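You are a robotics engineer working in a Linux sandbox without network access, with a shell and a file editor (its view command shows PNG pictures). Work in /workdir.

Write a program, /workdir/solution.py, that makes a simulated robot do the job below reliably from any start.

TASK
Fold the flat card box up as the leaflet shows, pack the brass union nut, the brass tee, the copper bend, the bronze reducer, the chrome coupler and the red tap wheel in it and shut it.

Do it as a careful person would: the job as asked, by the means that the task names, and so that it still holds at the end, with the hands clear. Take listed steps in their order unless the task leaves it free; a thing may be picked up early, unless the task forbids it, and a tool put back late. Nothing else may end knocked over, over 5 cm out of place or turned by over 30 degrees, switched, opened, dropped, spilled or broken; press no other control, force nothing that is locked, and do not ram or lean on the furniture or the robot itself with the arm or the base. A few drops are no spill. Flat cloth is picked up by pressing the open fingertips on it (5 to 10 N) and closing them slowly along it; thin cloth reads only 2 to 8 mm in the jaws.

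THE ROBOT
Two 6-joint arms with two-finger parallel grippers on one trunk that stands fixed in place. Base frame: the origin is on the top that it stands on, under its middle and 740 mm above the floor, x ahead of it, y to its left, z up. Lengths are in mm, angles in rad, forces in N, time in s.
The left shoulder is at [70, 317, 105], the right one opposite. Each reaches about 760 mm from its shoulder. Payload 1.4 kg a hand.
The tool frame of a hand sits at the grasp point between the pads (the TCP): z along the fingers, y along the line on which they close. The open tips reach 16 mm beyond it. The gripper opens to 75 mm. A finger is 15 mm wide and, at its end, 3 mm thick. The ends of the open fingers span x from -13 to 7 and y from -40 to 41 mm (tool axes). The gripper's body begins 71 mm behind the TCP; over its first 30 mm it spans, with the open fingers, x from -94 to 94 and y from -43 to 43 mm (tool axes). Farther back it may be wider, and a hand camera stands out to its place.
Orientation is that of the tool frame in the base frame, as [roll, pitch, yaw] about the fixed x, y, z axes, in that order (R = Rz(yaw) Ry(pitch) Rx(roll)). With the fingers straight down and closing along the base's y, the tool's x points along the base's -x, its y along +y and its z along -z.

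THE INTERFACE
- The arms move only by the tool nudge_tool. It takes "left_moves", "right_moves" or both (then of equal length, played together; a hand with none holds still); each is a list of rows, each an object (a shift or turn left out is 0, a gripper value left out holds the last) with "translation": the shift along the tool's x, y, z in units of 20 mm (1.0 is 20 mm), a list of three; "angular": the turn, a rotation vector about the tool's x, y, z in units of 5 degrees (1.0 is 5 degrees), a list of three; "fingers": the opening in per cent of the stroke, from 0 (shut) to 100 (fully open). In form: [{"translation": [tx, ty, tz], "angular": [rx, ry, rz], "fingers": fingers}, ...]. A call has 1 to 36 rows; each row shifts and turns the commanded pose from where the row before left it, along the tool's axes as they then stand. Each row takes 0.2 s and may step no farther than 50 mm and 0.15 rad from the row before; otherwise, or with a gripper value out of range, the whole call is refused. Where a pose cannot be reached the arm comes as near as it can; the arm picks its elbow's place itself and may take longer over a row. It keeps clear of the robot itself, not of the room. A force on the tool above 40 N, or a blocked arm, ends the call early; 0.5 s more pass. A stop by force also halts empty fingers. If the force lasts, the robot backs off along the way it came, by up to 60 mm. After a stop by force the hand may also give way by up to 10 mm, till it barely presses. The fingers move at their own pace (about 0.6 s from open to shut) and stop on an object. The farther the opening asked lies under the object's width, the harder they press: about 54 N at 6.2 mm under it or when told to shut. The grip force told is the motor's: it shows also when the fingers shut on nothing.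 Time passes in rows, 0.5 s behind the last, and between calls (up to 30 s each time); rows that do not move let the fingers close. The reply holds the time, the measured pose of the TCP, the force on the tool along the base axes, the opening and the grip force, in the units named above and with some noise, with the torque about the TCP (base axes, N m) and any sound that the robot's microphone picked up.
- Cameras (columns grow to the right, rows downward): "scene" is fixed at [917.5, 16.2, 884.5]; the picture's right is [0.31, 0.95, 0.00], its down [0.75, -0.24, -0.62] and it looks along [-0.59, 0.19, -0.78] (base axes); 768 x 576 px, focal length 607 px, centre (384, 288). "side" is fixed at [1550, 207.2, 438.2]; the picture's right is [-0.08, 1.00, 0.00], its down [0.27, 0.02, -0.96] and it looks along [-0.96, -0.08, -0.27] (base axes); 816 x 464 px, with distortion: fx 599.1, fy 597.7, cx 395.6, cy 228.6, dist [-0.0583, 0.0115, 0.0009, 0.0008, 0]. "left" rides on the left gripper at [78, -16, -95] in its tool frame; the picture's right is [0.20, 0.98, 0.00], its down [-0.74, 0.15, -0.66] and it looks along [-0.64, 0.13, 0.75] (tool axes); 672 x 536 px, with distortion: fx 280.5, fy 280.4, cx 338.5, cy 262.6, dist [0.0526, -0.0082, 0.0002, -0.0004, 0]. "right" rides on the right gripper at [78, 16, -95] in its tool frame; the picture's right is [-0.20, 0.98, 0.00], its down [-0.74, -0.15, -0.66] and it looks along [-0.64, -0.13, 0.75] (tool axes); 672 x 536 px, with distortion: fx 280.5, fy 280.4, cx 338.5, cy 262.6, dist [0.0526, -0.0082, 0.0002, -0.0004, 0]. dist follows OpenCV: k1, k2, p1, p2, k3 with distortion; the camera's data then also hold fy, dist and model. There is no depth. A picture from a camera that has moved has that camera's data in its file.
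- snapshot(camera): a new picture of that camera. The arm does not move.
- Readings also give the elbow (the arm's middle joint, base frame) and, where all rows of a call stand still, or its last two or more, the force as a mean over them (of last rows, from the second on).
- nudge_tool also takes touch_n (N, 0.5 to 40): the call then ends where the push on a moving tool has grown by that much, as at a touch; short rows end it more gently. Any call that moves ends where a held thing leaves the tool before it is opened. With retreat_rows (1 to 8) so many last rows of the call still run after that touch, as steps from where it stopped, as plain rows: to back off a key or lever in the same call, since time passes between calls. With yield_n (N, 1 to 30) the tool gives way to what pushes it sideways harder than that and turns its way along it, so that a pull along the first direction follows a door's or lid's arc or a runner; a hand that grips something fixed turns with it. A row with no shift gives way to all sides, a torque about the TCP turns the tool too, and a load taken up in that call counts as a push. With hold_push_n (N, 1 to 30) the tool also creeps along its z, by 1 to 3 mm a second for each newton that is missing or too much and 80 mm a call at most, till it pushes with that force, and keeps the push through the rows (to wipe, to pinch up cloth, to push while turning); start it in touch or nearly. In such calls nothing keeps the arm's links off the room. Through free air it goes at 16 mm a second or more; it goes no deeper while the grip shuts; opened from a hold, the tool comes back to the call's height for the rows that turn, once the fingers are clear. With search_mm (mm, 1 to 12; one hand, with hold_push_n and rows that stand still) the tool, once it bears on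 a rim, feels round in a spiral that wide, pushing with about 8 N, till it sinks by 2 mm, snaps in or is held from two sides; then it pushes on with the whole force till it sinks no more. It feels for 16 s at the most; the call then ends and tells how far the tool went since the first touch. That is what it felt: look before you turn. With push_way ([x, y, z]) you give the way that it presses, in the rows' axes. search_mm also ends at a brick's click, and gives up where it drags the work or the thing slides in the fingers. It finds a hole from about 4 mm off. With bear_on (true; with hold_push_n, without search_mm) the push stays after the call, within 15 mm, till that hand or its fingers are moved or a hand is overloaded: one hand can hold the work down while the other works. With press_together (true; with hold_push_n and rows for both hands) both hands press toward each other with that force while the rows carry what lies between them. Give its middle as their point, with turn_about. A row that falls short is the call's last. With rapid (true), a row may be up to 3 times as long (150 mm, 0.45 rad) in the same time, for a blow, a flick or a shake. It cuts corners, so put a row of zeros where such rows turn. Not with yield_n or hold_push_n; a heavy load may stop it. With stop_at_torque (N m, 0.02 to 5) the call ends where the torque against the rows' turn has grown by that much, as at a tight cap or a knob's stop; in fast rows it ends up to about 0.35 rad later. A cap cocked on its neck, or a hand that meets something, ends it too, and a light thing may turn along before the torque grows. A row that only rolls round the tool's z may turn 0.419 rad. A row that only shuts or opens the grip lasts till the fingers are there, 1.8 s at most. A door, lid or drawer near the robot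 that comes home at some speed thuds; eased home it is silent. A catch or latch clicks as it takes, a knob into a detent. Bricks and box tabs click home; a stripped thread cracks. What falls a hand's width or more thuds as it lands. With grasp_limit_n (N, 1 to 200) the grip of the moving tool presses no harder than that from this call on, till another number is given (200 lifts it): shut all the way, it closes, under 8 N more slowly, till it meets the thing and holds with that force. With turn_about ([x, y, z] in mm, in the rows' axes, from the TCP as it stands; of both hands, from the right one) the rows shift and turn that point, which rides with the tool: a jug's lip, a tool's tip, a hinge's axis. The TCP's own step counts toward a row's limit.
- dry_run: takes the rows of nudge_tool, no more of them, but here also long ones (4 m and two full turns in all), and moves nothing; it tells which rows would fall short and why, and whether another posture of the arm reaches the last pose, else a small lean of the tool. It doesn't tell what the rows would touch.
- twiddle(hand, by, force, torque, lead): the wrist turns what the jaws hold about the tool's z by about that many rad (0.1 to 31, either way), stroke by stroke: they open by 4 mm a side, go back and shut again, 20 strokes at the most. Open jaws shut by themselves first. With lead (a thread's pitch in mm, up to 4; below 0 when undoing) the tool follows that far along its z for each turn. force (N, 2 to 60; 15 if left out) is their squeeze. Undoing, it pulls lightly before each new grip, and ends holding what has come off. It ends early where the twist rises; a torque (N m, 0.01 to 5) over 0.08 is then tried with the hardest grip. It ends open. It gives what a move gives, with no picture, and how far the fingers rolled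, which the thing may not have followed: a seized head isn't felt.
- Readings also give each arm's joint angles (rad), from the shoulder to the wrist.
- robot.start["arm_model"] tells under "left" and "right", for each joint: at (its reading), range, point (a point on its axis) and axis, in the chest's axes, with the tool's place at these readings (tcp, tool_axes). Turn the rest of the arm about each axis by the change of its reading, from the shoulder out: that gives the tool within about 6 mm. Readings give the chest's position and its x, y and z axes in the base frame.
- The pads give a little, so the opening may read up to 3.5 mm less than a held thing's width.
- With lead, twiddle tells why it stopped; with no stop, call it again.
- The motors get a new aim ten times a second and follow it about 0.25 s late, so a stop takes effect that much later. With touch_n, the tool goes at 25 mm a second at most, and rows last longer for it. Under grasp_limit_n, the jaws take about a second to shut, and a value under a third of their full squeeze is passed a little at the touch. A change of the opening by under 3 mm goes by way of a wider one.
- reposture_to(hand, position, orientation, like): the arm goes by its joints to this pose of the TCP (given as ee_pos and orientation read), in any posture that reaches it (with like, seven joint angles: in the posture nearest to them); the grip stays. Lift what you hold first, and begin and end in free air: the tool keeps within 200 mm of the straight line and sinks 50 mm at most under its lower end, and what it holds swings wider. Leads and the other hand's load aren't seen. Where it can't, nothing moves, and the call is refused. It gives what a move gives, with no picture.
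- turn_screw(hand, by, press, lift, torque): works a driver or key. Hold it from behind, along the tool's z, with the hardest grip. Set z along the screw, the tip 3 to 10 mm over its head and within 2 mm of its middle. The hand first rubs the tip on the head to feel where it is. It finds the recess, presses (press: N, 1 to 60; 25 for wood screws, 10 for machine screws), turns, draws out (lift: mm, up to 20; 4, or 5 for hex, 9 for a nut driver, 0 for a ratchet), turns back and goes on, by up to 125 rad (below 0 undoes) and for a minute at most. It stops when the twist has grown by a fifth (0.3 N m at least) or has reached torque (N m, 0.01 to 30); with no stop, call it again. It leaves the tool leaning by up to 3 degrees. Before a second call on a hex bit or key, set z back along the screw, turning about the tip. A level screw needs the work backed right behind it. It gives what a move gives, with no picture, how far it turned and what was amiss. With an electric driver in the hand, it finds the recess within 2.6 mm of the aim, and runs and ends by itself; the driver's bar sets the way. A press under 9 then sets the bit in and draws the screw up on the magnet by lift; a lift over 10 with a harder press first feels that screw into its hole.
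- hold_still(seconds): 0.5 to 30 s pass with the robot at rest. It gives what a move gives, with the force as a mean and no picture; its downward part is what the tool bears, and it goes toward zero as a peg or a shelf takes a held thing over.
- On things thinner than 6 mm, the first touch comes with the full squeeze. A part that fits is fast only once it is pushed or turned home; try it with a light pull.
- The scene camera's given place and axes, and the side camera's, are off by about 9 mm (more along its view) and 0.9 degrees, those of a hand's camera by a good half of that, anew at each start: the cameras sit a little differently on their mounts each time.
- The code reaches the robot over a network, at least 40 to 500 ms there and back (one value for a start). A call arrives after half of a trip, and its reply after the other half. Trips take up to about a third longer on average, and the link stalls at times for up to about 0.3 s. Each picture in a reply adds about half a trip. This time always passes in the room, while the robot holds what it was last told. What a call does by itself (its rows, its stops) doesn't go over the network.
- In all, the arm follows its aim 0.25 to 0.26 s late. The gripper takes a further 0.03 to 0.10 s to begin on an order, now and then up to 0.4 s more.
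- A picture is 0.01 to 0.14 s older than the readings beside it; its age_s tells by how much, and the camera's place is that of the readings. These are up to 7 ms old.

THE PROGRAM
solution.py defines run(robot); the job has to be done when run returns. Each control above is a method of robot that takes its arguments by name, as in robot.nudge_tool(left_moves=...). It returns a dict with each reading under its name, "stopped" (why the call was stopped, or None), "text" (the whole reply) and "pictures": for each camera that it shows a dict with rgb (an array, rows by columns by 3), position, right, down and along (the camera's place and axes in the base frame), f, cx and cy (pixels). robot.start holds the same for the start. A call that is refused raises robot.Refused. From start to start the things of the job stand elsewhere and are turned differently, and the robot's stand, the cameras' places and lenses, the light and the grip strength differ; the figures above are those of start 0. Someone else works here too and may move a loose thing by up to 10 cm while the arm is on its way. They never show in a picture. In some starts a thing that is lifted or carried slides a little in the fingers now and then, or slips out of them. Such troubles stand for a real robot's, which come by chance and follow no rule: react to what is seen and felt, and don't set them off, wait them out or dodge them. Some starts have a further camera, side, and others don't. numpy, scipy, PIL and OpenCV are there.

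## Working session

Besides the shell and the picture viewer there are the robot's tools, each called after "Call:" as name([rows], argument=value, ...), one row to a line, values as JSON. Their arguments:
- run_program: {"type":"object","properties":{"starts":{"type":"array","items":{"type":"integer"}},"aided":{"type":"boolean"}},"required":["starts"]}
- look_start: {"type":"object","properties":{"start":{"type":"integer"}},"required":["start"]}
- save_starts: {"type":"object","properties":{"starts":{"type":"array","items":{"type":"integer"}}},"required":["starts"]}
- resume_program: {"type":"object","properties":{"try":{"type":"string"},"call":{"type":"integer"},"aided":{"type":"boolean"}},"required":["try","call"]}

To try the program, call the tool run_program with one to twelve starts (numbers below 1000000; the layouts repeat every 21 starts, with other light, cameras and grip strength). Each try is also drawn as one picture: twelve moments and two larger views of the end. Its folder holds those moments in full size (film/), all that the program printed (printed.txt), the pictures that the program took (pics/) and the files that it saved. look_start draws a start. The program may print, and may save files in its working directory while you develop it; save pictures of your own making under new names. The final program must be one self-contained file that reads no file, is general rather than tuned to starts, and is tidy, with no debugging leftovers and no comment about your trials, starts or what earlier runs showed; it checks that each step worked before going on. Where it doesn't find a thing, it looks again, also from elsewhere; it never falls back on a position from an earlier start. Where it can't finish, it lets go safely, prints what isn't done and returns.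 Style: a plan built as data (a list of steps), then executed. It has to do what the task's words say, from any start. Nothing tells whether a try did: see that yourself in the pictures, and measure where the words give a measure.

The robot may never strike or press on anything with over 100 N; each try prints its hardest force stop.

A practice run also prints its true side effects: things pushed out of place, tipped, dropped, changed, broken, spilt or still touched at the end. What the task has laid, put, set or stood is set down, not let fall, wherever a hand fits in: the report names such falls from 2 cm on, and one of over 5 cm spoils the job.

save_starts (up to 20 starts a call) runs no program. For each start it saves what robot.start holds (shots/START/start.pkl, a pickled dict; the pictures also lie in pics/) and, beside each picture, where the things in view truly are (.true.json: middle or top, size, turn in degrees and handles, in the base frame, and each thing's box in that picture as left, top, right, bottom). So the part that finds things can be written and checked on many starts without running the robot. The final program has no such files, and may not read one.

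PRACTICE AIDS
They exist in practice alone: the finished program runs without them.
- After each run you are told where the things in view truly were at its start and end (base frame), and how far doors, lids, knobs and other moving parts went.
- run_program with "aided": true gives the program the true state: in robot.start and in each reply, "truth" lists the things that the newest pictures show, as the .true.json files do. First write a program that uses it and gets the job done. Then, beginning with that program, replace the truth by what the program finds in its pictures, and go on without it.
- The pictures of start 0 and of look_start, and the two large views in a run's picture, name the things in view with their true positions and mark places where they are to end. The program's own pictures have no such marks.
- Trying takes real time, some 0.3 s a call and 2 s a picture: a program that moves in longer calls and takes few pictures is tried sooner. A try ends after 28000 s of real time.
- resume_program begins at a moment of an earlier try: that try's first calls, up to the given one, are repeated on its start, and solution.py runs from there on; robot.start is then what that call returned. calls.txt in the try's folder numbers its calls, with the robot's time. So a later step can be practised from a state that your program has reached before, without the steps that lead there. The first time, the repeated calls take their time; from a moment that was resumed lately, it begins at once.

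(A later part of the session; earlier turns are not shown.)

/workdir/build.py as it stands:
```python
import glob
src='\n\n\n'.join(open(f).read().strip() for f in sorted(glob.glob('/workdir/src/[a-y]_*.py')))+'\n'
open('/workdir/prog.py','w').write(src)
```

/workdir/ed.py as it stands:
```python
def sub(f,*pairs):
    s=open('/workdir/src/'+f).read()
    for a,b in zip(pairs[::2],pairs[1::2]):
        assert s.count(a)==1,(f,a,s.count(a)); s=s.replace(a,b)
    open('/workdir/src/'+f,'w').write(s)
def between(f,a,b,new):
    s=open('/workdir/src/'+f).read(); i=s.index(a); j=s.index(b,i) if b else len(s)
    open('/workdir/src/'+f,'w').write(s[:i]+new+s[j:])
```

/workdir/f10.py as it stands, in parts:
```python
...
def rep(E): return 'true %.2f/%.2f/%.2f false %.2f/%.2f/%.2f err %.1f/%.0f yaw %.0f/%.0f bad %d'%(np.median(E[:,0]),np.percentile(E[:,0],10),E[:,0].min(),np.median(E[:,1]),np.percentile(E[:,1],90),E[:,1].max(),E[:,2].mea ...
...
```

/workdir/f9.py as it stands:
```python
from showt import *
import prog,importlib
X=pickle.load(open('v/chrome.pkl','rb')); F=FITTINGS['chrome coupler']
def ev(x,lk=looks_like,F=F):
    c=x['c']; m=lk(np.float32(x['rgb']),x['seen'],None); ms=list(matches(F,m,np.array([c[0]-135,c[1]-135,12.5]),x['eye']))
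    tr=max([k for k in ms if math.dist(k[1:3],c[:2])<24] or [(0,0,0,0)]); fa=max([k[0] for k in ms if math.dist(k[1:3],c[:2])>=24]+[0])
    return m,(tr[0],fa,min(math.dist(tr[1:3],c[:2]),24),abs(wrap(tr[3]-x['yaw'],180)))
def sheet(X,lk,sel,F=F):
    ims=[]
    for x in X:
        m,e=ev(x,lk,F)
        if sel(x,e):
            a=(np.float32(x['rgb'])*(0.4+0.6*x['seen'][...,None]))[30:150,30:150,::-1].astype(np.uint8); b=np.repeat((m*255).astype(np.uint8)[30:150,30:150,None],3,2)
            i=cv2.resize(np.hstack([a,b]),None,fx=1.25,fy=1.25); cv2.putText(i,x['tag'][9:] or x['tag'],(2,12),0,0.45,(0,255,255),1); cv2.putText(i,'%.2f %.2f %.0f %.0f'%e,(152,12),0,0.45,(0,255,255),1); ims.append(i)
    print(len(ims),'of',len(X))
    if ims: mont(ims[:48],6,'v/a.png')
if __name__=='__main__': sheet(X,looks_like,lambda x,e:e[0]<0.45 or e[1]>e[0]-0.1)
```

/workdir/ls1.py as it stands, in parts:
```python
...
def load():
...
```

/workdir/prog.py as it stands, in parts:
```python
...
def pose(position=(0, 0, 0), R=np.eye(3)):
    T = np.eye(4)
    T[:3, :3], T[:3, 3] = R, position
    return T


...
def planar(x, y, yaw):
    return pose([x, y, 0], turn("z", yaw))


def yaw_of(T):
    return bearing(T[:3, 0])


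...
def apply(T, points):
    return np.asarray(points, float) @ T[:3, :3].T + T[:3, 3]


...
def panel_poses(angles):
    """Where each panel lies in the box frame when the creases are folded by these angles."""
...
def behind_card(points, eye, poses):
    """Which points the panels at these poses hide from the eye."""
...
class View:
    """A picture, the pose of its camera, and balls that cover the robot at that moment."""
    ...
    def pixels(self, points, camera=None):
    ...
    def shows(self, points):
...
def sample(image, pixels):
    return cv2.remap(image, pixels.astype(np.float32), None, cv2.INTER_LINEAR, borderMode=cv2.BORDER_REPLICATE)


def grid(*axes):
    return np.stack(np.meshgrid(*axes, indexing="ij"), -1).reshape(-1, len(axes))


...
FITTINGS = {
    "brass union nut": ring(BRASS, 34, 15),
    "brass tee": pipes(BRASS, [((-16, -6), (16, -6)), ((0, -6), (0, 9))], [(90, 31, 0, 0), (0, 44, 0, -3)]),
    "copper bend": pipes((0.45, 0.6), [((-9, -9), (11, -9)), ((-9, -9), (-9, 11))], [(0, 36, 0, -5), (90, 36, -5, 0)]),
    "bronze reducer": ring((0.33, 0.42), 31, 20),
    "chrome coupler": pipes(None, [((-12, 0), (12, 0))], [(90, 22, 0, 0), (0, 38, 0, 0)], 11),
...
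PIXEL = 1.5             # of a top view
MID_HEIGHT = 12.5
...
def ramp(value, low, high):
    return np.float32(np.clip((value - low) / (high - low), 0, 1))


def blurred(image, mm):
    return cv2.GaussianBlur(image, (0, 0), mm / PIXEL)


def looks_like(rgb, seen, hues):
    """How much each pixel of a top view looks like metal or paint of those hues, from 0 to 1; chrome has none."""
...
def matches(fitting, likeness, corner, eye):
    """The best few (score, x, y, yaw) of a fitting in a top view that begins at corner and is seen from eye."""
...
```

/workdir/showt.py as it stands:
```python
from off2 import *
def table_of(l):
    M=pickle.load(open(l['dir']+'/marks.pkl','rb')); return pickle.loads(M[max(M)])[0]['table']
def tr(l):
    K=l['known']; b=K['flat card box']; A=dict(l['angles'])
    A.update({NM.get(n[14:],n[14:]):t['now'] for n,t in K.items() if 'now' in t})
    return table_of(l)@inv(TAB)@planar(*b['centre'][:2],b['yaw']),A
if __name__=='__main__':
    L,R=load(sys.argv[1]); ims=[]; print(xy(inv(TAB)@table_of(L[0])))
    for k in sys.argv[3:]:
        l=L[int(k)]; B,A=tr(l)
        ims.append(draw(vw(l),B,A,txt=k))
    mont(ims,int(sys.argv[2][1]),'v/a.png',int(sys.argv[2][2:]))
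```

View /workdir/v/a.png

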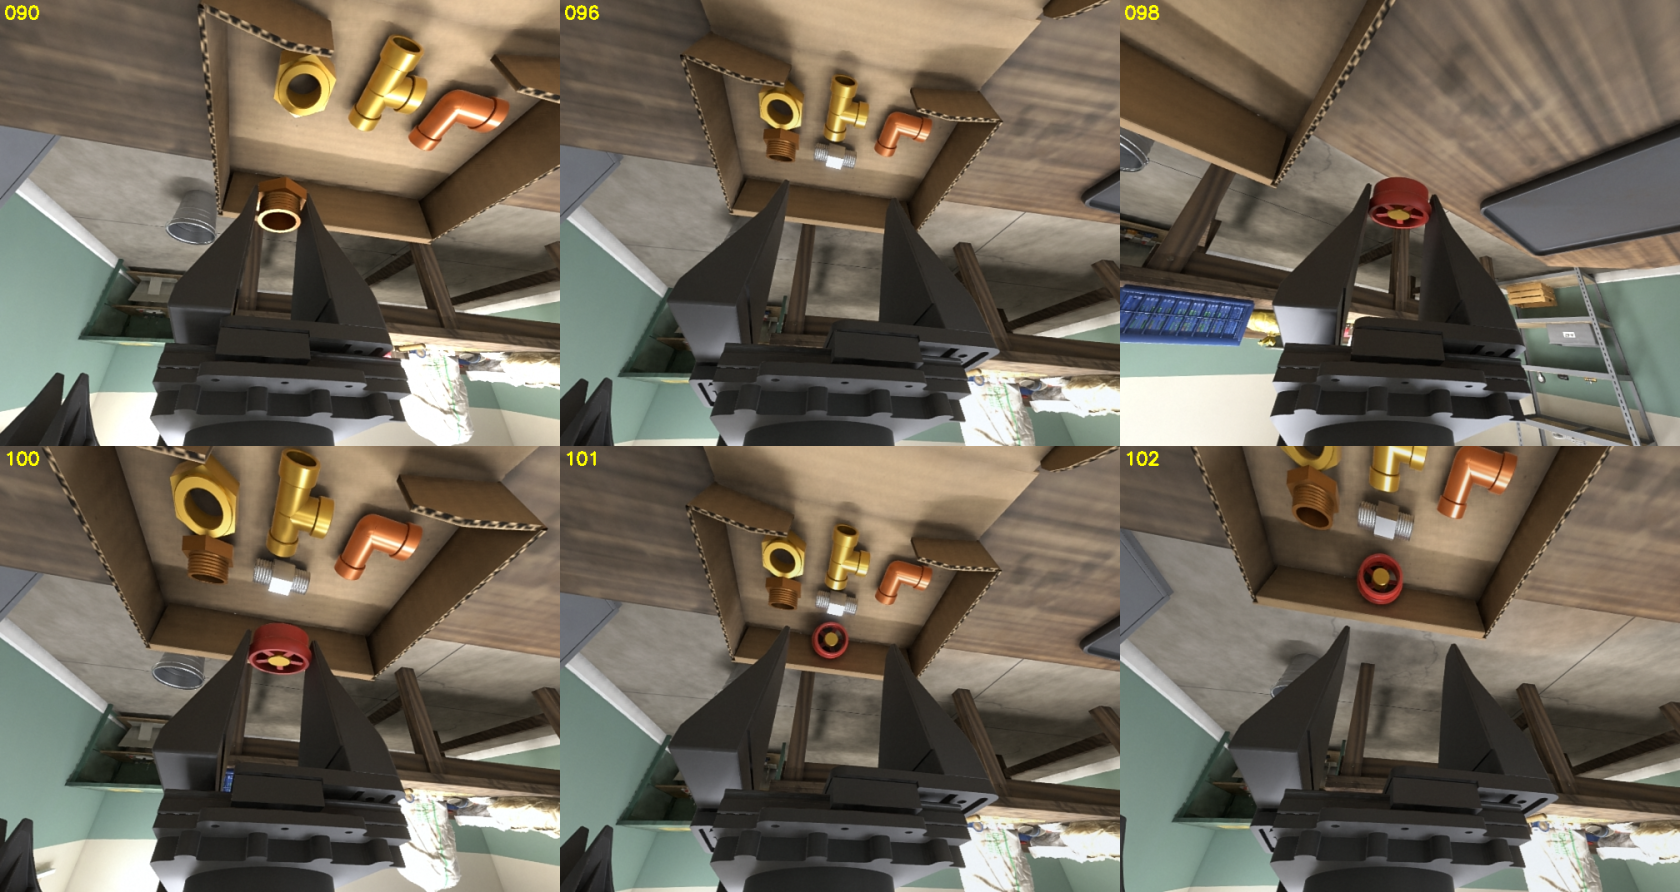

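```bash
cd /workdir; grep -h "find_fittings" runs/0{79,80,82,83}*/dev.txt | python3 -c "
import sys,re,collections
bad=collections.Counter(); tot=collections.Counter()
for l in sys.stdin:
    for m in re.finditer(r'(\w+) (\d\.\d\d) e\((-?\d+) (-?\d+)',l):
        tot[m[1]]+=1
        if abs(int(m[3]))+abs(int(m[4]))>30: bad[m[1]]+=1; print(m[0],end=' | ')
print(); print(bad,tot)"; cat f12.py | head -50; cat src/b_box.py | sed -n 60,117p
```

```text
nut 0.56 e(-37 24 | tee 0.53 e(-25 17 | reducer 0.67 e(-32 42 | coupler 0.48 e(-20 34 | wheel 0.37 e(-8 28 | reducer 0.78 e(13 -19 | coupler 0.62 e(-41 10 | coupler 0.47 e(240 -320 | coupler 0.45 e(243 -319 | coupler 0.63 e(-87 -33 | coupler 0.66 e(-88 -35 | coupler 0.44 e(73 -306 | coupler 0.48 e(89 -469 | coupler 0.56 e(-39 90 | coupler 0.61 e(-40 91 | coupler 0.66 e(-60 31 | nut 0.92 e(29 -42 | tee 0.86 e(28 -48 | bend 0.70 e(25 -53 | reducer 0.85 e(38 -43 | coupler 0.84 e(35 -51 | wheel 0.74 e(35 -56 | nut 0.57 e(26 -43 | tee 0.74 e(27 -47 | bend 0.54 e(25 -60 | reducer 0.68 e(34 -39 | coupler 0.68 e(32 -48 | wheel 0.38 e(32 -50 | nut 0.84 e(39 -21 | tee 0.80 e(28 -46 | bend 0.68 e(26 -51 | reducer 0.63 e(34 -41 | coupler 0.68 e(33 -43 | wheel 0.61 e(35 -50 | nut 0.80 e(39 -19 | tee 0.82 e(7 -41 | bend 0.77 e(23 -51 | coupler 0.76 e(32 -45 | wheel 0.76 e(34 -51 | bend 0.74 e(21 -52 | coupler 0.79 e(33 -46 | wheel 0.66 e(33 -56 | nut 0.83 e(39 -21 | tee 0.84 e(6 -44 | bend 0.66 e(47 3 | reducer 0.71 e(33 -39 | coupler 0.58 e(28 -47 | wheel 0.46 e(32 -53 | nut 0.85 e(40 -20 | tee 0.84 e(7 -43 | bend 0.68 e(47 4 | reducer 0.67 e(41 -25 | coupler 0.72 e(31 -49 | wheel 0.57 e(31 -55 | nut 0.81 e(41 -20 | tee 0.81 e(7 -44 | bend 0.66 e(49 3 | reducer 0.64 e(41 -28 | coupler 0.66 e(13 -50 | wheel 0.63 e(31 -52 | nut 0.81 e(41 -19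 | tee 0.81 e(7 -44 | bend 0.54 e(47 -3 | reducer 0.66 e(41 -27 | coupler 0.71 e(12 -48 | wheel 0.81 e(40 -30 | nut 0.83 e(40 -21 | tee 0.81 e(7 -44 | bend 0.56 e(48 -5 | reducer 0.68 e(42 -27 | coupler 0.71 e(9 -48 | wheel 0.81 e(39 -31 | coupler 0.44 e(-484 -181 | coupler 0.62 e(-137 34 | coupler 0.54 e(-29 17 | coupler 0.39 e(75 -309 | coupler 0.60 e(90 -468 | coupler 0.76 e(79 -25 | coupler 0.71 e(79 -27 | coupler 0.73 e(78 -28 | 
Counter({'coupler': 29, 'wheel': 11, 'nut': 10, 'tee': 10, 'reducer': 10, 'bend': 10}) Counter({'coupler': 225, 'tee': 220, 'nut': 219, 'bend': 210, 'reducer': 200, 'wheel': 190})
from f9 import *
X=[x for x in X if (x['eye'][2]-12)/norm(x['eye']-x['c'])>0.62 and (x['seen'][78:102,78:102].mean()>0.97)]
def ramp(value, low, high): return np.float32(np.clip((value - low) / (high - low), 0, 1))
def blurred(image, mm): return cv2.GaussianBlur(image, (0, 0), mm / PIXEL)
P0=dict(e0=.03,de=.05,c0=.65,cb=3,cn=.25,d0=-.7,dd=.35,w0=.12,dw=.16,b0=.15,dbb=.3,wd0=-.9,cap=.6,t0=.42,k0=-.3,sm=2)
for x in X:
    x['rgb']=np.float32(x['rgb']); x['log']=np.log(x['rgb']+8).transpose(2,0,1).copy(); x['g']=np.log(cv2.medianBlur(np.uint8(x['rgb']),41)+np.float32(8)); x['en']=np.sqrt(abs(cv2.cornerMinEigenVal(x['log'][1],7)))
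    x['K']=[stencil(np.linspace([-12,0,0],[12,0,0],6)@turn('z',-y),11,unit(x['c']-x['eye'])) for y in np.arange(0,180,22.5)+x['yaw']]
def lk2(x,p):
    red,green,blue=x['log']; warmth=red-blue; ground=x['g']; gw=np.minimum(ground[...,0]-ground[...,2],p['cap'])
    lighter,cooler=blurred(green,2)-ground[...,1],gw-warmth
    plain=ramp(blurred(ramp(warmth,p['c0'],p['c0']+.3),p['cb']),p['cn'],0)
    glints=np.maximum(ramp(x['en'],p['e0'],p['e0']+p['de'])*ramp(lighter,p['d0'],p['d0']+p['dd']),ramp(lighter,p['b0'],p['b0']+p['dbb']))
    tray=ramp(gw,p['t0'],p['t0']-.12)
    cool=ramp(blurred(cooler,p['sm']),p['w0'],p['w0']+p['dw'])*ramp(lighter,p['wd0'],p['wd0']+.4)
    return x['seen']*np.maximum(plain*glints*tray*ramp(cooler,p['k0'],p['k0']+.1),cool*(1-tray))
D=norm(grid(*[np.arange(-135,135,PIXEL)]*2),axis=1).reshape(180,180)
def score(p):
    E=[]
    for x in X:
        m=np.float32(lk2(x,p)); S=np.array([cv2.filter2D(m,-1,K,borderType=0) for K in x['K']]); M=S.max(0); T=S*(D<22); k,i,j=np.unravel_index(T.argmax(),T.shape)
        E.append((T.max(),M[D>=26].max(),D[i,j],min(k,8-k)*22.5))
    E=np.array(E); return (np.minimum(E[:,0],.62)-1.3*np.maximum(E[:,1],.25)-.002*np.minimum(E[:,3],45)-.008*E[:,2]-np.maximum(.5-E[:,0],0)-np.maximum(E[:,1]-.4,0)).mean(),E
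from f10 import rep
def sc(p): return score(p)[0]
if __name__=='__main__':
    from multiprocessing import Pool
    import time; cv2.setNumThreads(1); rs=np.random.default_rng(0); p=dict(P0); best=sc(p); t=time.time(); pool=Pool(2)
    while time.time()-t<400:
        C=[{k:v*np.exp(rs.normal()*.22*(rs.random()<.3)) for k,v in p.items()} for _ in range(4)]; S=pool.map(sc,C)
        if max(S)>best: best=max(S); p=C[int(np.argmax(S))]
    print(sc(P0),rep(score(P0)[1])); print(best,rep(score(p)[1]),{k:round(float(v),3) for k,v in p.items()})
    b = np.roll(a, -1, 0)
    x, y = points[:, :1], points[:, 1:2]
    spans = (a[:, 1] > y) != (b[:, 1] > y)
    slope = (b[:, 0] - a[:, 0]) / np.where(b[:, 1] == a[:, 1], 1, b[:, 1] - a[:, 1])
    return (spans & (x < a[:, 0] + (y - a[:, 1]) * slope)).sum(1) % 2 == 1


def rim_of(name, spacing=4):
    """Points along a panel's rim, the way along it with the card on the left, and the crease each lies on."""
    points, along = [], []
    for outline in [PANELS[name].outline] + ([SLOT, mirrored(SLOT)] if name == "floor" else []):
        for a, b in zip(np.array(outline), np.roll(outline, -1, 0)):
            n = int(norm(b - a) / spacing + 0.3)
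            points += [[*(a + (b - a) * (i + 0.5) / n), CARD / 2] for i in range(n)]
            along += [unit([*(b - a), 0])] * n
    points, along = np.array(points), np.array(along)
    crease = np.full(len(points), "", object)
    for other, panel in PANELS.items():
        if name == panel.parent or other == PANELS[name].parent:
            crease[within(panel.outline, points + np.cross(along, UP))] = other if name == panel.parent else name
    return points, along, crease


RIMS = {name: rim_of(name) for name in PANELS}


def card_points(angles):
    """Points all over the card, in the box frame."""
    return np.vstack([apply(T, RIMS[name][0][::3] * k + RIMS[name][0].mean(0) * (1 - k))
                      for name, T in panel_poses(angles).items() for k in ((1, 0.7, 0.4) if name == "lid" else (1,))])


def behind_card(points, eye, poses):
    """Which points the panels at these poses hide from the eye."""
    hidden = np.zeros(len(points), bool)
    for name, T in poses.items():
        local = apply(inv(T), np.vstack([eye, points])) - [0, 0, CARD / 2]
        a, b = local[0], local[1:]
        beyond = np.flatnonzero(b[:, 2] * np.sign(a[2]) < -0.5)
        crossing = a + (b[beyond] - a) * (a[2] / (a[2] - b[beyond, 2:]))
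        hidden[beyond] |= within(PANELS[name].outline, crossing)
    return hidden


def visible_edges(view, frame, angles, panels=PANELS):
    """Those panels' edges that the view shows: points, ways along them, and which lie level on top."""
    poses, eye = panel_poses(angles), apply(inv(frame), view.pose[:3, 3])
    found = []
    for name in panels:
        points, along, crease = RIMS[name]
        T = poses[name]
        face = apply(T, points + UP * math.copysign(CARD / 2, apply(inv(T), eye)[2] - CARD / 2))
        keep = np.array([not c or c in panels and abs(angles.get(c, 0)) > 35 for c in crease])
        keep &= ~behind_card(face, eye, {n: P for n, P in poses.items() if n != name})
        found.append((face[keep], along[keep] @ T[:3, :3].T, (crease[keep] == "") & (T[2, 2] > 0.95)))
    points, along, level = (np.concatenate(part) for part in zip(*found))
    keep = view.shows(apply(frame, points))
    return points[keep], along[keep], level[keep]grep: runs/079*/dev.txt: No such file or directory
```

```bash
cd /workdir; cat > c1.py <<'EOF'
"in-box views of the runs, with the coupler's true place"
import pickle,glob,sys,cv2,numpy as np,os
from prog import *
out=[]
for d in sorted(glob.glob('runs/0[78][0-9]_start*')):
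    if int(d[5:8])<77 or not os.path.exists(d+'/log.pkl') or '1022' in d: continue
    L,R=pickle.load(open(d+'/log.pkl','rb'))
    for i,l in enumerate(L):
        if l['cam']!='left' or not l.get('step') or not 22<=l['step']<=28: continue
        eye=(inv(l['box'])@l['pose'])[:3,3]
        if abs(l['r']['left_gripper_width']-62)>1.5 or abs(eye[0])>60: continue
        box=L[i+1]['box'] if i+1<len(L) else l['box']
        K={**l['known']}; b=K.get('flat card box'); 
        t=l['truth'].get('chrome coupler') or K.get('chrome coupler')
        B=planar(*b['centre'][:2],b['yaw']); c=(inv(B)@planar(*t['centre'][:2],t['yaw']))
        out.append(dict(d=d,i=i,pic=l['pic'],pose=l['pose'],balls=l['balls'],box=box,angles=l['angles'],step=l['step'],c=(c[0,3],c[1,3],yaw_of(c)),seen='chrome coupler' in l['truth']))
pickle.dump(out,open('c1.pkl','wb')); print(len(out),len({o['d'] for o in out}))
EOF
python3 c1.py
cat > c2.py <<'EOF'
import pickle,cv2,numpy as np,sys,prog
from prog import *
X=pickle.load(open('c1.pkl','rb'))
def top(x,half=(96,66)):
    p=dict(x['pic']); p['rgb']=cv2.imread(x['d']+'/views/%03d.png'%x['i'])[:,:,::-1]; v=View(p,x['pose'],x['balls'])
    eye=apply(inv(x['box']),v.pose[:3,3]); axes=[np.arange(-h,h,PIXEL) for h in half]; P=apply(x['box'],grid(*axes,[MID_HEIGHT]))
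    seen=(v.shows(P)&~behind_card(apply(inv(x['box']),P),eye,panel_poses(x['angles']))).reshape(len(axes[0]),-1)
    rgb=sample(v.rgb,v.pixels(P).reshape(*seen.shape,2)); return rgb,seen,eye
if __name__=='__main__':
    T=[];rows=[]
    for x in X:
        rgb,seen,eye=top(x); x.update(rgb=rgb,seenm=seen,eye=eye); lk=looks_like(rgb,seen,None)
        M=list(matches(FITTINGS['chrome coupler'],lk,np.array([-96,-66,MID_HEIGHT]),eye))
        tr=[m for m in M if math.dist(m[1:3],x['c'][:2])<14]; fa=[m for m in M if math.dist(m[1:3],x['c'][:2])>=14]
        t=max([m[0] for m in tr],default=0); f=max(fa); inside=abs(x['c'][0])<90 and abs(x['c'][1])<66
        T.append((inside,t,f[0]))
        if f[0]>0.37 or inside and t<0.5:
            print(x['d'][5:],x['i'],'in' if inside else 'out','true %.2f false %.2f at %.0f %.0f'%(t,*f[:3]))
            rows.append(np.hstack([np.rot90(rgb*(0.4+0.6*seen[...,None]))[:,:,::-1],np.rot90(np.dstack([lk*255]*3))]))
    pickle.dump(X,open('c2.pkl','wb'))
    rows=rows[:30]
    while len(rows)%5: rows.append(rows[0]*0)
    cv2.imwrite('v/a.png',cv2.resize(np.vstack([np.hstack(rows[i:i+5]) for i in range(0,len(rows),5)]),None,fx=1.3,fy=1.3))
    T=np.array(T); print(len(T),'true',np.percentile(T[T[:,0]>0,1],[0,5,25,50]).round(2),'false',np.percentile(T[:,2],[50,75,95,100]).round(2))
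EOF
python3 c2.py
```

```text
212 29
079_start17 90 in true 0.49 false 0.18 at 75 27
080_start11 81 out true 0.00 false 0.47 at 86 27
080_start11 86 out true 0.00 false 0.45 at 84 26
080_start11 91 in true 0.56 false 0.41 at 84 26
080_start11 96 in true 0.59 false 0.63 at 82 22
080_start11 97 in true 0.60 false 0.66 at 84 21
080_start7 82 out true 0.00 false 0.44 at 82 28
080_start7 87 out true 0.00 false 0.48 at -82 28
080_start7 92 in true 0.50 false 0.46 at -82 30
080_start7 97 in true 0.54 false 0.56 at 86 26
080_start7 98 in true 0.52 false 0.61 at 84 26
082_start1020 97 in true 0.55 false 0.45 at 80 10
082_start1020 98 in true 0.55 false 0.53 at 81 8
082_start1023 89 out true 0.00 false 0.44 at -86 24
082_start1023 94 in true 0.70 false 0.45 at -84 24
082_start1023 99 in true 0.77 false 0.47 at -86 24
082_start1023 100 in true 0.76 false 0.45 at -82 26
082_start1024 97 in true 0.63 false 0.38 at -88 24
082_start1026 97 in true 0.65 false 0.55 at -87 28
082_start1026 98 in true 0.00 false 0.64 at 57 -26
082_start1027 95 in true 0.55 false 0.62 at -86 26
082_start1027 96 in true 0.55 false 0.47 at -80 26
083_start2018 101 in true 0.61 false 0.44 at 78 6
083_start2018 102 in true 0.58 false 0.47 at 78 9
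083_start2023 86 out true 0.00 false 0.39 at 80 26
083_start2023 91 out true 0.00 false 0.60 at -81 16
083_start2023 96 in true 0.53 false 0.76 at -82 26
083_start2023 101 in true 0.70 false 0.71 at -82 27
083_start2023 102 in true 0.77 false 0.42 at -21 4
083_start2023 103 in true 0.69 false 0.73 at -82 26
083_start2023 104 in true 0.77 false 0.50 at -21 2
083_start2025 95 in true 0.00 false 0.66 at -2 -33
083_start2025 100 in true 0.68 false 0.44 at 78 24
083_start2025 101 in true 0.67 false 0.49 at 81 24
212 true [0.   0.52 0.59 0.64] false [0.15 0.29 0.55 0.76][ WARN:0@34.964] global loadsave.cpp:1063 imwrite_ Unsupported depth image for selected encoder is fallbacked to CV_8U.
```

View /workdir/v/a.png

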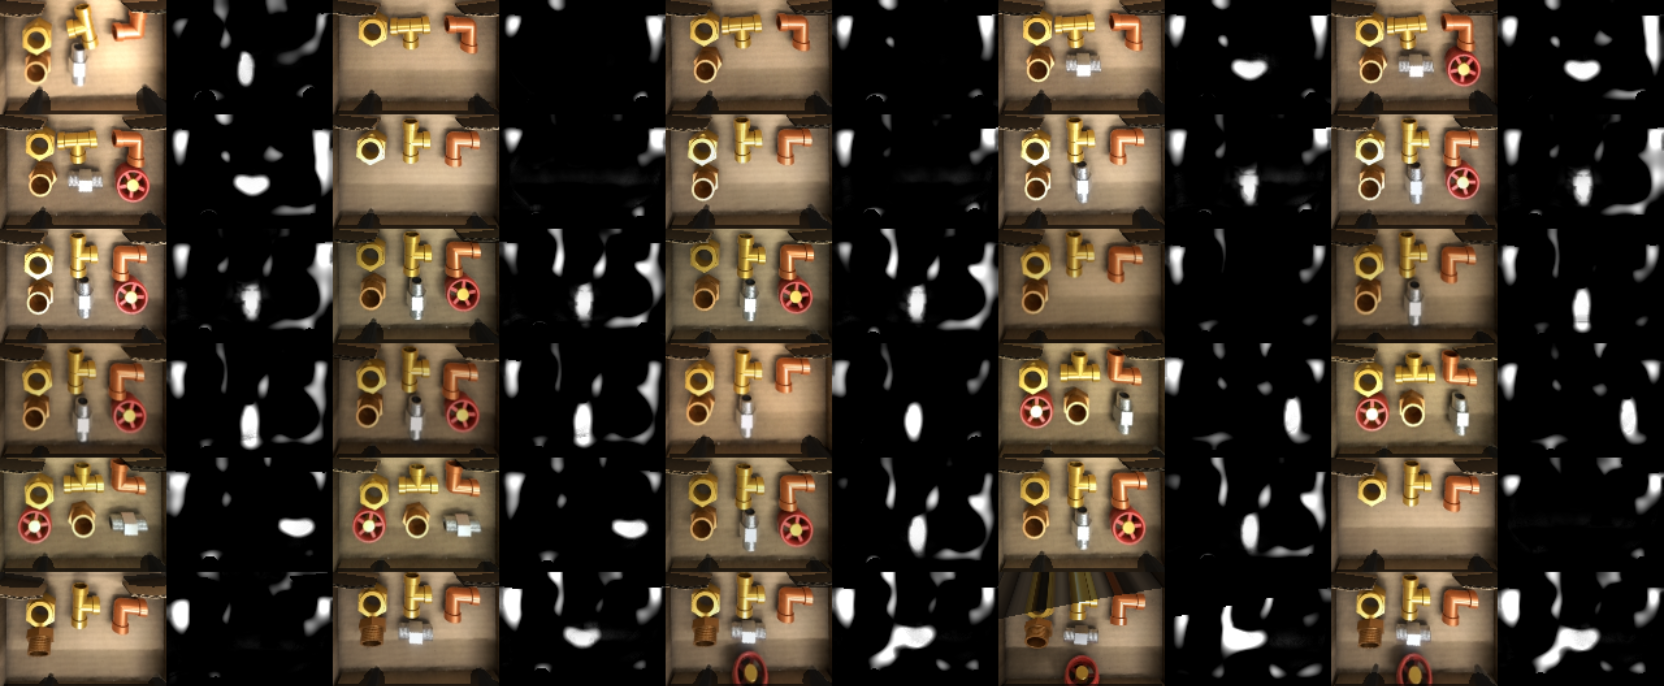

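```bash
cd /workdir; cat f9.py | head -30; cat f10.py | grep -A6 "def rep"; cat > c3.py <<'EOF'
import pickle,cv2,numpy as np,sys,prog
from prog import *
X=pickle.load(open('c2.pkl','rb'))
def lk(rgb,seen,pc,w0,w1,add):
    red, green, blue = np.log(rgb + 8).transpose(2, 0, 1); warmth = red - blue
    ground = np.log(cv2.medianBlur(np.uint8(rgb), 41) + np.float32(8))
    gw, lighter = ground[..., 0] - ground[..., 2], blurred(green, 2) - ground[..., 1]
    tray = ramp(gw, 0.41, 0.29)
    cap=0.67 if pc is None or not (seen&(tray<.5)).any() else min(np.percentile(gw[seen&(tray<.5)],pc)+add,0.67)
    glints = np.maximum(ramp(np.sqrt(abs(cv2.cornerMinEigenVal(green, 7))), 0.04, 0.2), ramp(lighter, 0.08, 0.44))
    glints *= ramp(blurred(ramp(warmth, 0.4, 0.7), 12), 0.18, 0)
    cool = ramp(blurred(np.minimum(gw,cap) - warmth, 6), w0, w1) * ramp(lighter, -0.58, -0.18)
    return np.float32(seen * (glints * tray + cool * (1 - tray)))
def ev(a):
    T=[]
    for x in X:
        if x['d'][5:]+str(x['i']) in('082_start102698','083_start202595'): continue
        M=list(matches(FITTINGS['chrome coupler'],lk(x['rgb'],x['seenm'],*a),np.array([-96,-66,MID_HEIGHT]),x['eye']))
        tr=[m for m in M if math.dist(m[1:3],x['c'][:2])<14]; fa=[m for m in M if math.dist(m[1:3],x['c'][:2])>=14]
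        T.append((abs(x['c'][0])<90 and abs(x['c'][1])<66,max([m[0] for m in tr],default=0),max(fa)[0]))
    T=np.array(T); return a,'true',np.percentile(T[T[:,0]>0,1],[0,2,5,25,50]).round(2),'false',np.percentile(T[:,2],[50,75,95,99,100]).round(2)
if __name__=='__main__':
    from multiprocessing import Pool
    cv2.setNumThreads(1)
    for r in Pool(2).imap(ev,[(None,.1,.2,0),(50,.1,.2,0),(25,.1,.2,0),(10,.1,.2,0),(25,.07,.17,0),(10,.06,.14,0),(10,.04,.12,0),(3,.04,.12,0)]): print(*r)
EOF
python3 c3.py
```

```text
from showt import *
import prog,importlib
X=pickle.load(open('v/chrome.pkl','rb')); F=FITTINGS['chrome coupler']
def ev(x,lk=looks_like,F=F):
    c=x['c']; m=lk(np.float32(x['rgb']),x['seen'],None); ms=list(matches(F,m,np.array([c[0]-135,c[1]-135,12.5]),x['eye']))
    tr=max([k for k in ms if math.dist(k[1:3],c[:2])<24] or [(0,0,0,0)]); fa=max([k[0] for k in ms if math.dist(k[1:3],c[:2])>=24]+[0])
    return m,(tr[0],fa,min(math.dist(tr[1:3],c[:2]),24),abs(wrap(tr[3]-x['yaw'],180)))
def sheet(X,lk,sel,F=F):
    ims=[]
    for x in X:
        m,e=ev(x,lk,F)
        if sel(x,e):
            a=(np.float32(x['rgb'])*(0.4+0.6*x['seen'][...,None]))[30:150,30:150,::-1].astype(np.uint8); b=np.repeat((m*255).astype(np.uint8)[30:150,30:150,None],3,2)
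            i=cv2.resize(np.hstack([a,b]),None,fx=1.25,fy=1.25); cv2.putText(i,x['tag'][9:] or x['tag'],(2,12),0,0.45,(0,255,255),1); cv2.putText(i,'%.2f %.2f %.0f %.0f'%e,(152,12),0,0.45,(0,255,255),1); ims.append(i)
    print(len(ims),'of',len(X))
    if ims: mont(ims[:48],6,'v/a.png')
if __name__=='__main__': sheet(X,looks_like,lambda x,e:e[0]<0.45 or e[1]>e[0]-0.1)
def rep(E): return 'true %.2f/%.2f/%.2f false %.2f/%.2f/%.2f err %.1f/%.0f yaw %.0f/%.0f bad %d'%(np.median(E[:,0]),np.percentile(E[:,0],10),E[:,0].min(),np.median(E[:,1]),np.percentile(E[:,1],90),E[:,1].max(),E[:,2].mean(),np.percentile(E[:,2],90),E[:,3].mean(),np.percentile(E[:,3],90),((E[:,0]<.35)|(E[:,0]<E[:,1])).sum())
if __name__=='__main__':
    import time; t=time.time(); s,E=score(P0); print(len(X),s,rep(E),time.time()-t)
    lk,F=mk(P0); sheet(X,lk,lambda x,e:e[0]<0.5 or e[1]>e[0]-0.15,F)
(None, 0.1, 0.2, 0) true [0.49 0.52 0.53 0.59 0.64] false [0.15 0.29 0.52 0.71 0.76]
(50, 0.1, 0.2, 0) true [0.49 0.51 0.53 0.59 0.63] false [0.   0.01 0.09 0.24 0.39]
(25, 0.1, 0.2, 0) true [0.48 0.51 0.52 0.57 0.63] false [0.   0.   0.04 0.32 0.32]
(10, 0.1, 0.2, 0) true [0.44 0.5  0.52 0.55 0.61] false [0.   0.   0.03 0.05 0.28]
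(25, 0.07, 0.17, 0) true [0.55 0.58 0.61 0.68 0.72] false [0.   0.   0.23 0.39 0.41]
(10, 0.06, 0.14, 0) true [0.58 0.61 0.64 0.73 0.77] false [0.   0.01 0.36 0.41 0.43]
(10, 0.04, 0.12, 0) true [0.6  0.64 0.67 0.78 0.8 ] false [0.   0.04 0.42 0.44 0.52]
(3, 0.04, 0.12, 0) true [0.6  0.63 0.66 0.75 0.78] false [0.   0.01 0.35 0.42 0.43]
```

```bash
cd /workdir; cat > /tmp/e.py <<'EOF'
import sys; sys.path.insert(0,'/workdir')
from ed import *
between('d_fittings.py','    ground_warmth, lighter =','def stencil','''    ground_warmth, lighter = ground[..., 0] - ground[..., 2], blurred(green, 2) - ground[..., 1]
    tray = ramp(ground_warmth, 0.41, 0.29)
    bare = min(np.percentile([*ground_warmth[seen & (tray < 0.5)], 0.67], 25), 0.67)
    glints = np.maximum(ramp(np.sqrt(abs(cv2.cornerMinEigenVal(green, 7))), 0.04, 0.2), ramp(lighter, 0.08, 0.44))
    glints *= ramp(blurred(ramp(warmth, 0.4, 0.7), 12), 0.18, 0)
    cool = ramp(blurred(np.minimum(ground_warmth, bare) - warmth, 6), 0.09, 0.19) * ramp(lighter, -0.58, -0.18)
    return seen * (glints * tray + cool * (1 - tray))


''')
EOF
python3 /tmp/e.py; python3 build.py; cat > c4.py <<'EOF'
from f9 import *
from f10 import rep
import prog_083
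X=[x for x in X if (x['eye'][2]-12)/norm(x['eye']-x['c'])>0.62 and (x['seen'][78:102,78:102].mean()>0.97)]
for lk in (prog_083.looks_like,prog.looks_like):
    E=np.array([ev(x,lk)[1] for x in X]); print(len(E),rep(E))
EOF
python3 c4.py; python3 c2.py 2>&1 | tail -8
```

```text
94 true 0.73/0.63/0.50 false 0.18/0.28/0.58 err 5.2/11 yaw 4/8 bad 0
94 true 0.73/0.64/0.52 false 0.18/0.28/0.51 err 5.3/11 yaw 4/8 bad 0
Traceback (most recent call last):
  File "/workdir/c2.py", line 23, in <module>
    cv2.imwrite('v/a.png',cv2.resize(np.vstack([np.hstack(rows[i:i+5]) for i in range(0,len(rows),5)]),None,fx=1.3,fy=1.3))
                                     ~~~~~~~~~^^^^^^^^^^^^^^^^^^^^^^^^^^^^^^^^^^^^^^^^^^^^^^^^^^^^^^^^
ValueError: need at least one array to concatenate
```

Call:
save_starts(starts=[3003,3004,3005,3006,3007,3008,3009,3010,3011,3012,3013,3014,3015,3016,3017,3018,3019,3020,3021,3022])

```text
shots/3003: start.pkl, pics/000_scene.true.json, pics/000_right.true.json, pics/000_left.true.json, pics/000_side.true.json
shots/3004: start.pkl, pics/000_scene.true.json, pics/000_right.true.json, pics/000_left.true.json, pics/000_side.true.json
shots/3005: start.pkl, pics/000_scene.true.json, pics/000_right.true.json, pics/000_left.true.json, pics/000_side.true.json
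shots/3006: start.pkl, pics/000_scene.true.json, pics/000_right.true.json, pics/000_left.true.json, pics/000_side.true.json
shots/3007: start.pkl, pics/000_scene.true.json, pics/000_right.true.json, pics/000_left.true.json, pics/000_side.true.json
shots/3008: start.pkl, pics/000_scene.true.json, pics/000_right.true.json, pics/000_left.true.json, pics/000_side.true.json
shots/3009: start.pkl, pics/000_scene.true.json, pics/000_right.true.json, pics/000_left.true.json, pics/000_side.true.json
shots/3010: start.pkl, pics/000_scene.true.json, pics/000_right.true.json, pics/000_left.true.json, pics/000_side.true.json
shots/3011: start.pkl, pics/000_scene.true.json, pics/000_right.true.json, pics/000_left.true.json, pics/000_side.true.json
shots/3012: start.pkl, pics/000_scene.true.json, pics/000_right.true.json, pics/000_left.true.json, pics/000_side.true.json
shots/3013: start.pkl, pics/000_scene.true.json, pics/000_right.true.json, pics/000_left.true.json, pics/000_side.true.json
shots/3014: start.pkl, pics/000_scene.true.json, pics/000_right.true.json, pics/000_left.true.json, pics/000_side.true.json
shots/3015: start.pkl, pics/000_scene.true.json, pics/000_right.true.json, pics/000_left.true.json, pics/000_side.true.json
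shots/3016: start.pkl, pics/000_scene.true.json, pics/000_right.true.json, pics/000_left.true.json, pics/000_side.true.json
shots/3017: start.pkl, pics/000_scene.true.json, pics/000_right.true.json, pics/000_left.true.json, pics/000_side.true.json
shots/3018: start.pkl, pics/000_scene.true.json, pics/000_right.true.json, pics/000_left.true.json, pics/000_side.true.json
shots/3019: start.pkl, pics/000_scene.true.json, pics/000_right.true.json, pics/000_left.true.json, pics/000_side.true.json
shots/3020: start.pkl, pics/000_scene.true.json, pics/000_right.true.json, pics/000_left.true.json, pics/000_side.true.json
shots/3021: start.pkl, pics/000_scene.true.json, pics/000_right.true.json, pics/000_left.true.json, pics/000_side.true.json
shots/3022: start.pkl, pics/000_scene.true.json, pics/000_right.true.json, pics/000_left.true.json, pics/000_side.true.json
```

Call:
save_starts(starts=[3024,3025,3026,3027,3028,3029,3030,3031,3032,3033,3034,3035,3036,3037,3038,3039,3040,3041,3042,3043])

```text
shots/3024: start.pkl, pics/000_scene.true.json, pics/000_right.true.json, pics/000_left.true.json, pics/000_side.true.json
shots/3025: start.pkl, pics/000_scene.true.json, pics/000_right.true.json, pics/000_left.true.json, pics/000_side.true.json
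shots/3026: start.pkl, pics/000_scene.true.json, pics/000_right.true.json, pics/000_left.true.json, pics/000_side.true.json
shots/3027: start.pkl, pics/000_scene.true.json, pics/000_right.true.json, pics/000_left.true.json, pics/000_side.true.json
shots/3028: start.pkl, pics/000_scene.true.json, pics/000_right.true.json, pics/000_left.true.json, pics/000_side.true.json
shots/3029: start.pkl, pics/000_scene.true.json, pics/000_right.true.json, pics/000_left.true.json, pics/000_side.true.json
shots/3030: start.pkl, pics/000_scene.true.json, pics/000_right.true.json, pics/000_left.true.json, pics/000_side.true.json
shots/3031: start.pkl, pics/000_scene.true.json, pics/000_right.true.json, pics/000_left.true.json, pics/000_side.true.json
shots/3032: start.pkl, pics/000_scene.true.json, pics/000_right.true.json, pics/000_left.true.json, pics/000_side.true.json
shots/3033: start.pkl, pics/000_scene.true.json, pics/000_right.true.json, pics/000_left.true.json, pics/000_side.true.json
shots/3034: start.pkl, pics/000_scene.true.json, pics/000_right.true.json, pics/000_left.true.json, pics/000_side.true.json
shots/3035: start.pkl, pics/000_scene.true.json, pics/000_right.true.json, pics/000_left.true.json, pics/000_side.true.json
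shots/3036: start.pkl, pics/000_scene.true.json, pics/000_right.true.json, pics/000_left.true.json, pics/000_side.true.json
shots/3037: start.pkl, pics/000_scene.true.json, pics/000_right.true.json, pics/000_left.true.json, pics/000_side.true.json
shots/3038: start.pkl, pics/000_scene.true.json, pics/000_right.true.json, pics/000_left.true.json, pics/000_side.true.json
shots/3039: start.pkl, pics/000_scene.true.json, pics/000_right.true.json, pics/000_left.true.json, pics/000_side.true.json
shots/3040: start.pkl, pics/000_scene.true.json, pics/000_right.true.json, pics/000_left.true.json, pics/000_side.true.json
shots/3041: start.pkl, pics/000_scene.true.json, pics/000_right.true.json, pics/000_left.true.json, pics/000_side.true.json
shots/3042: start.pkl, pics/000_scene.true.json, pics/000_right.true.json, pics/000_left.true.json, pics/000_side.true.json
shots/3043: start.pkl, pics/000_scene.true.json, pics/000_right.true.json, pics/000_left.true.json, pics/000_side.true.json
```

Call:
save_starts(starts=[3045,3046,3047,3048,3049,3050,3051,3052,3053,3054,3055,3056,3057,3058,3059,3060,3061,3062,3063,3064])

```text
shots/3045: start.pkl, pics/000_scene.true.json, pics/000_right.true.json, pics/000_left.true.json, pics/000_side.true.json
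shots/3046: start.pkl, pics/000_scene.true.json, pics/000_right.true.json, pics/000_left.true.json, pics/000_side.true.json
shots/3047: start.pkl, pics/000_scene.true.json, pics/000_right.true.json, pics/000_left.true.json, pics/000_side.true.json
shots/3048: start.pkl, pics/000_scene.true.json, pics/000_right.true.json, pics/000_left.true.json, pics/000_side.true.json
shots/3049: start.pkl, pics/000_scene.true.json, pics/000_right.true.json, pics/000_left.true.json, pics/000_side.true.json
shots/3050: start.pkl, pics/000_scene.true.json, pics/000_right.true.json, pics/000_left.true.json, pics/000_side.true.json
shots/3051: start.pkl, pics/000_scene.true.json, pics/000_right.true.json, pics/000_left.true.json, pics/000_side.true.json
shots/3052: start.pkl, pics/000_scene.true.json, pics/000_right.true.json, pics/000_left.true.json, pics/000_side.true.json
shots/3053: start.pkl, pics/000_scene.true.json, pics/000_right.true.json, pics/000_left.true.json, pics/000_side.true.json
shots/3054: start.pkl, pics/000_scene.true.json, pics/000_right.true.json, pics/000_left.true.json, pics/000_side.true.json
shots/3055: start.pkl, pics/000_scene.true.json, pics/000_right.true.json, pics/000_left.true.json, pics/000_side.true.json
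shots/3056: start.pkl, pics/000_scene.true.json, pics/000_right.true.json, pics/000_left.true.json, pics/000_side.true.json
shots/3057: start.pkl, pics/000_scene.true.json, pics/000_right.true.json, pics/000_left.true.json, pics/000_side.true.json
shots/3058: start.pkl, pics/000_scene.true.json, pics/000_right.true.json, pics/000_left.true.json, pics/000_side.true.json
shots/3059: start.pkl, pics/000_scene.true.json, pics/000_right.true.json, pics/000_left.true.json, pics/000_side.true.json
shots/3060: start.pkl, pics/000_scene.true.json, pics/000_right.true.json, pics/000_left.true.json, pics/000_side.true.json
shots/3061: start.pkl, pics/000_scene.true.json, pics/000_right.true.json, pics/000_left.true.json, pics/000_side.true.json
shots/3062: start.pkl, pics/000_scene.true.json, pics/000_right.true.json, pics/000_left.true.json, pics/000_side.true.json
shots/3063: start.pkl, pics/000_scene.true.json, pics/000_right.true.json, pics/000_left.true.json, pics/000_side.true.json
shots/3064: start.pkl, pics/000_scene.true.json, pics/000_right.true.json, pics/000_left.true.json, pics/000_side.true.json
```

Call:
save_starts(starts=[3066,3067,3068,3069,3070,3071,3072,3073,3074,3075,3076,3077,3078,3079,3080,3081,3082,3083,3084,3085])

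```text
shots/3066: start.pkl, pics/000_scene.true.json, pics/000_right.true.json, pics/000_left.true.json, pics/000_side.true.json
shots/3067: start.pkl, pics/000_scene.true.json, pics/000_right.true.json, pics/000_left.true.json, pics/000_side.true.json
shots/3068: start.pkl, pics/000_scene.true.json, pics/000_right.true.json, pics/000_left.true.json, pics/000_side.true.json
shots/3069: start.pkl, pics/000_scene.true.json, pics/000_right.true.json, pics/000_left.true.json, pics/000_side.true.json
shots/3070: start.pkl, pics/000_scene.true.json, pics/000_right.true.json, pics/000_left.true.json, pics/000_side.true.json
shots/3071: start.pkl, pics/000_scene.true.json, pics/000_right.true.json, pics/000_left.true.json, pics/000_side.true.json
shots/3072: start.pkl, pics/000_scene.true.json, pics/000_right.true.json, pics/000_left.true.json, pics/000_side.true.json
shots/3073: start.pkl, pics/000_scene.true.json, pics/000_right.true.json, pics/000_left.true.json, pics/000_side.true.json
shots/3074: start.pkl, pics/000_scene.true.json, pics/000_right.true.json, pics/000_left.true.json, pics/000_side.true.json
shots/3075: start.pkl, pics/000_scene.true.json, pics/000_right.true.json, pics/000_left.true.json, pics/000_side.true.json
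shots/3076: start.pkl, pics/000_scene.true.json, pics/000_right.true.json, pics/000_left.true.json, pics/000_side.true.json
shots/3077: start.pkl, pics/000_scene.true.json, pics/000_right.true.json, pics/000_left.true.json, pics/000_side.true.json
shots/3078: start.pkl, pics/000_scene.true.json, pics/000_right.true.json, pics/000_left.true.json, pics/000_side.true.json
shots/3079: start.pkl, pics/000_scene.true.json, pics/000_right.true.json, pics/000_left.true.json, pics/000_side.true.json
shots/3080: start.pkl, pics/000_scene.true.json, pics/000_right.true.json, pics/000_left.true.json, pics/000_side.true.json
shots/3081: start.pkl, pics/000_scene.true.json, pics/000_right.true.json, pics/000_left.true.json, pics/000_side.true.json
shots/3082: start.pkl, pics/000_scene.true.json, pics/000_right.true.json, pics/000_left.true.json, pics/000_side.true.json
shots/3083: start.pkl, pics/000_scene.true.json, pics/000_right.true.json, pics/000_left.true.json, pics/000_side.true.json
shots/3084: start.pkl, pics/000_scene.true.json, pics/000_right.true.json, pics/000_left.true.json, pics/000_side.true.json
shots/3085: start.pkl, pics/000_scene.true.json, pics/000_right.true.json, pics/000_left.true.json, pics/000_side.true.json
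```

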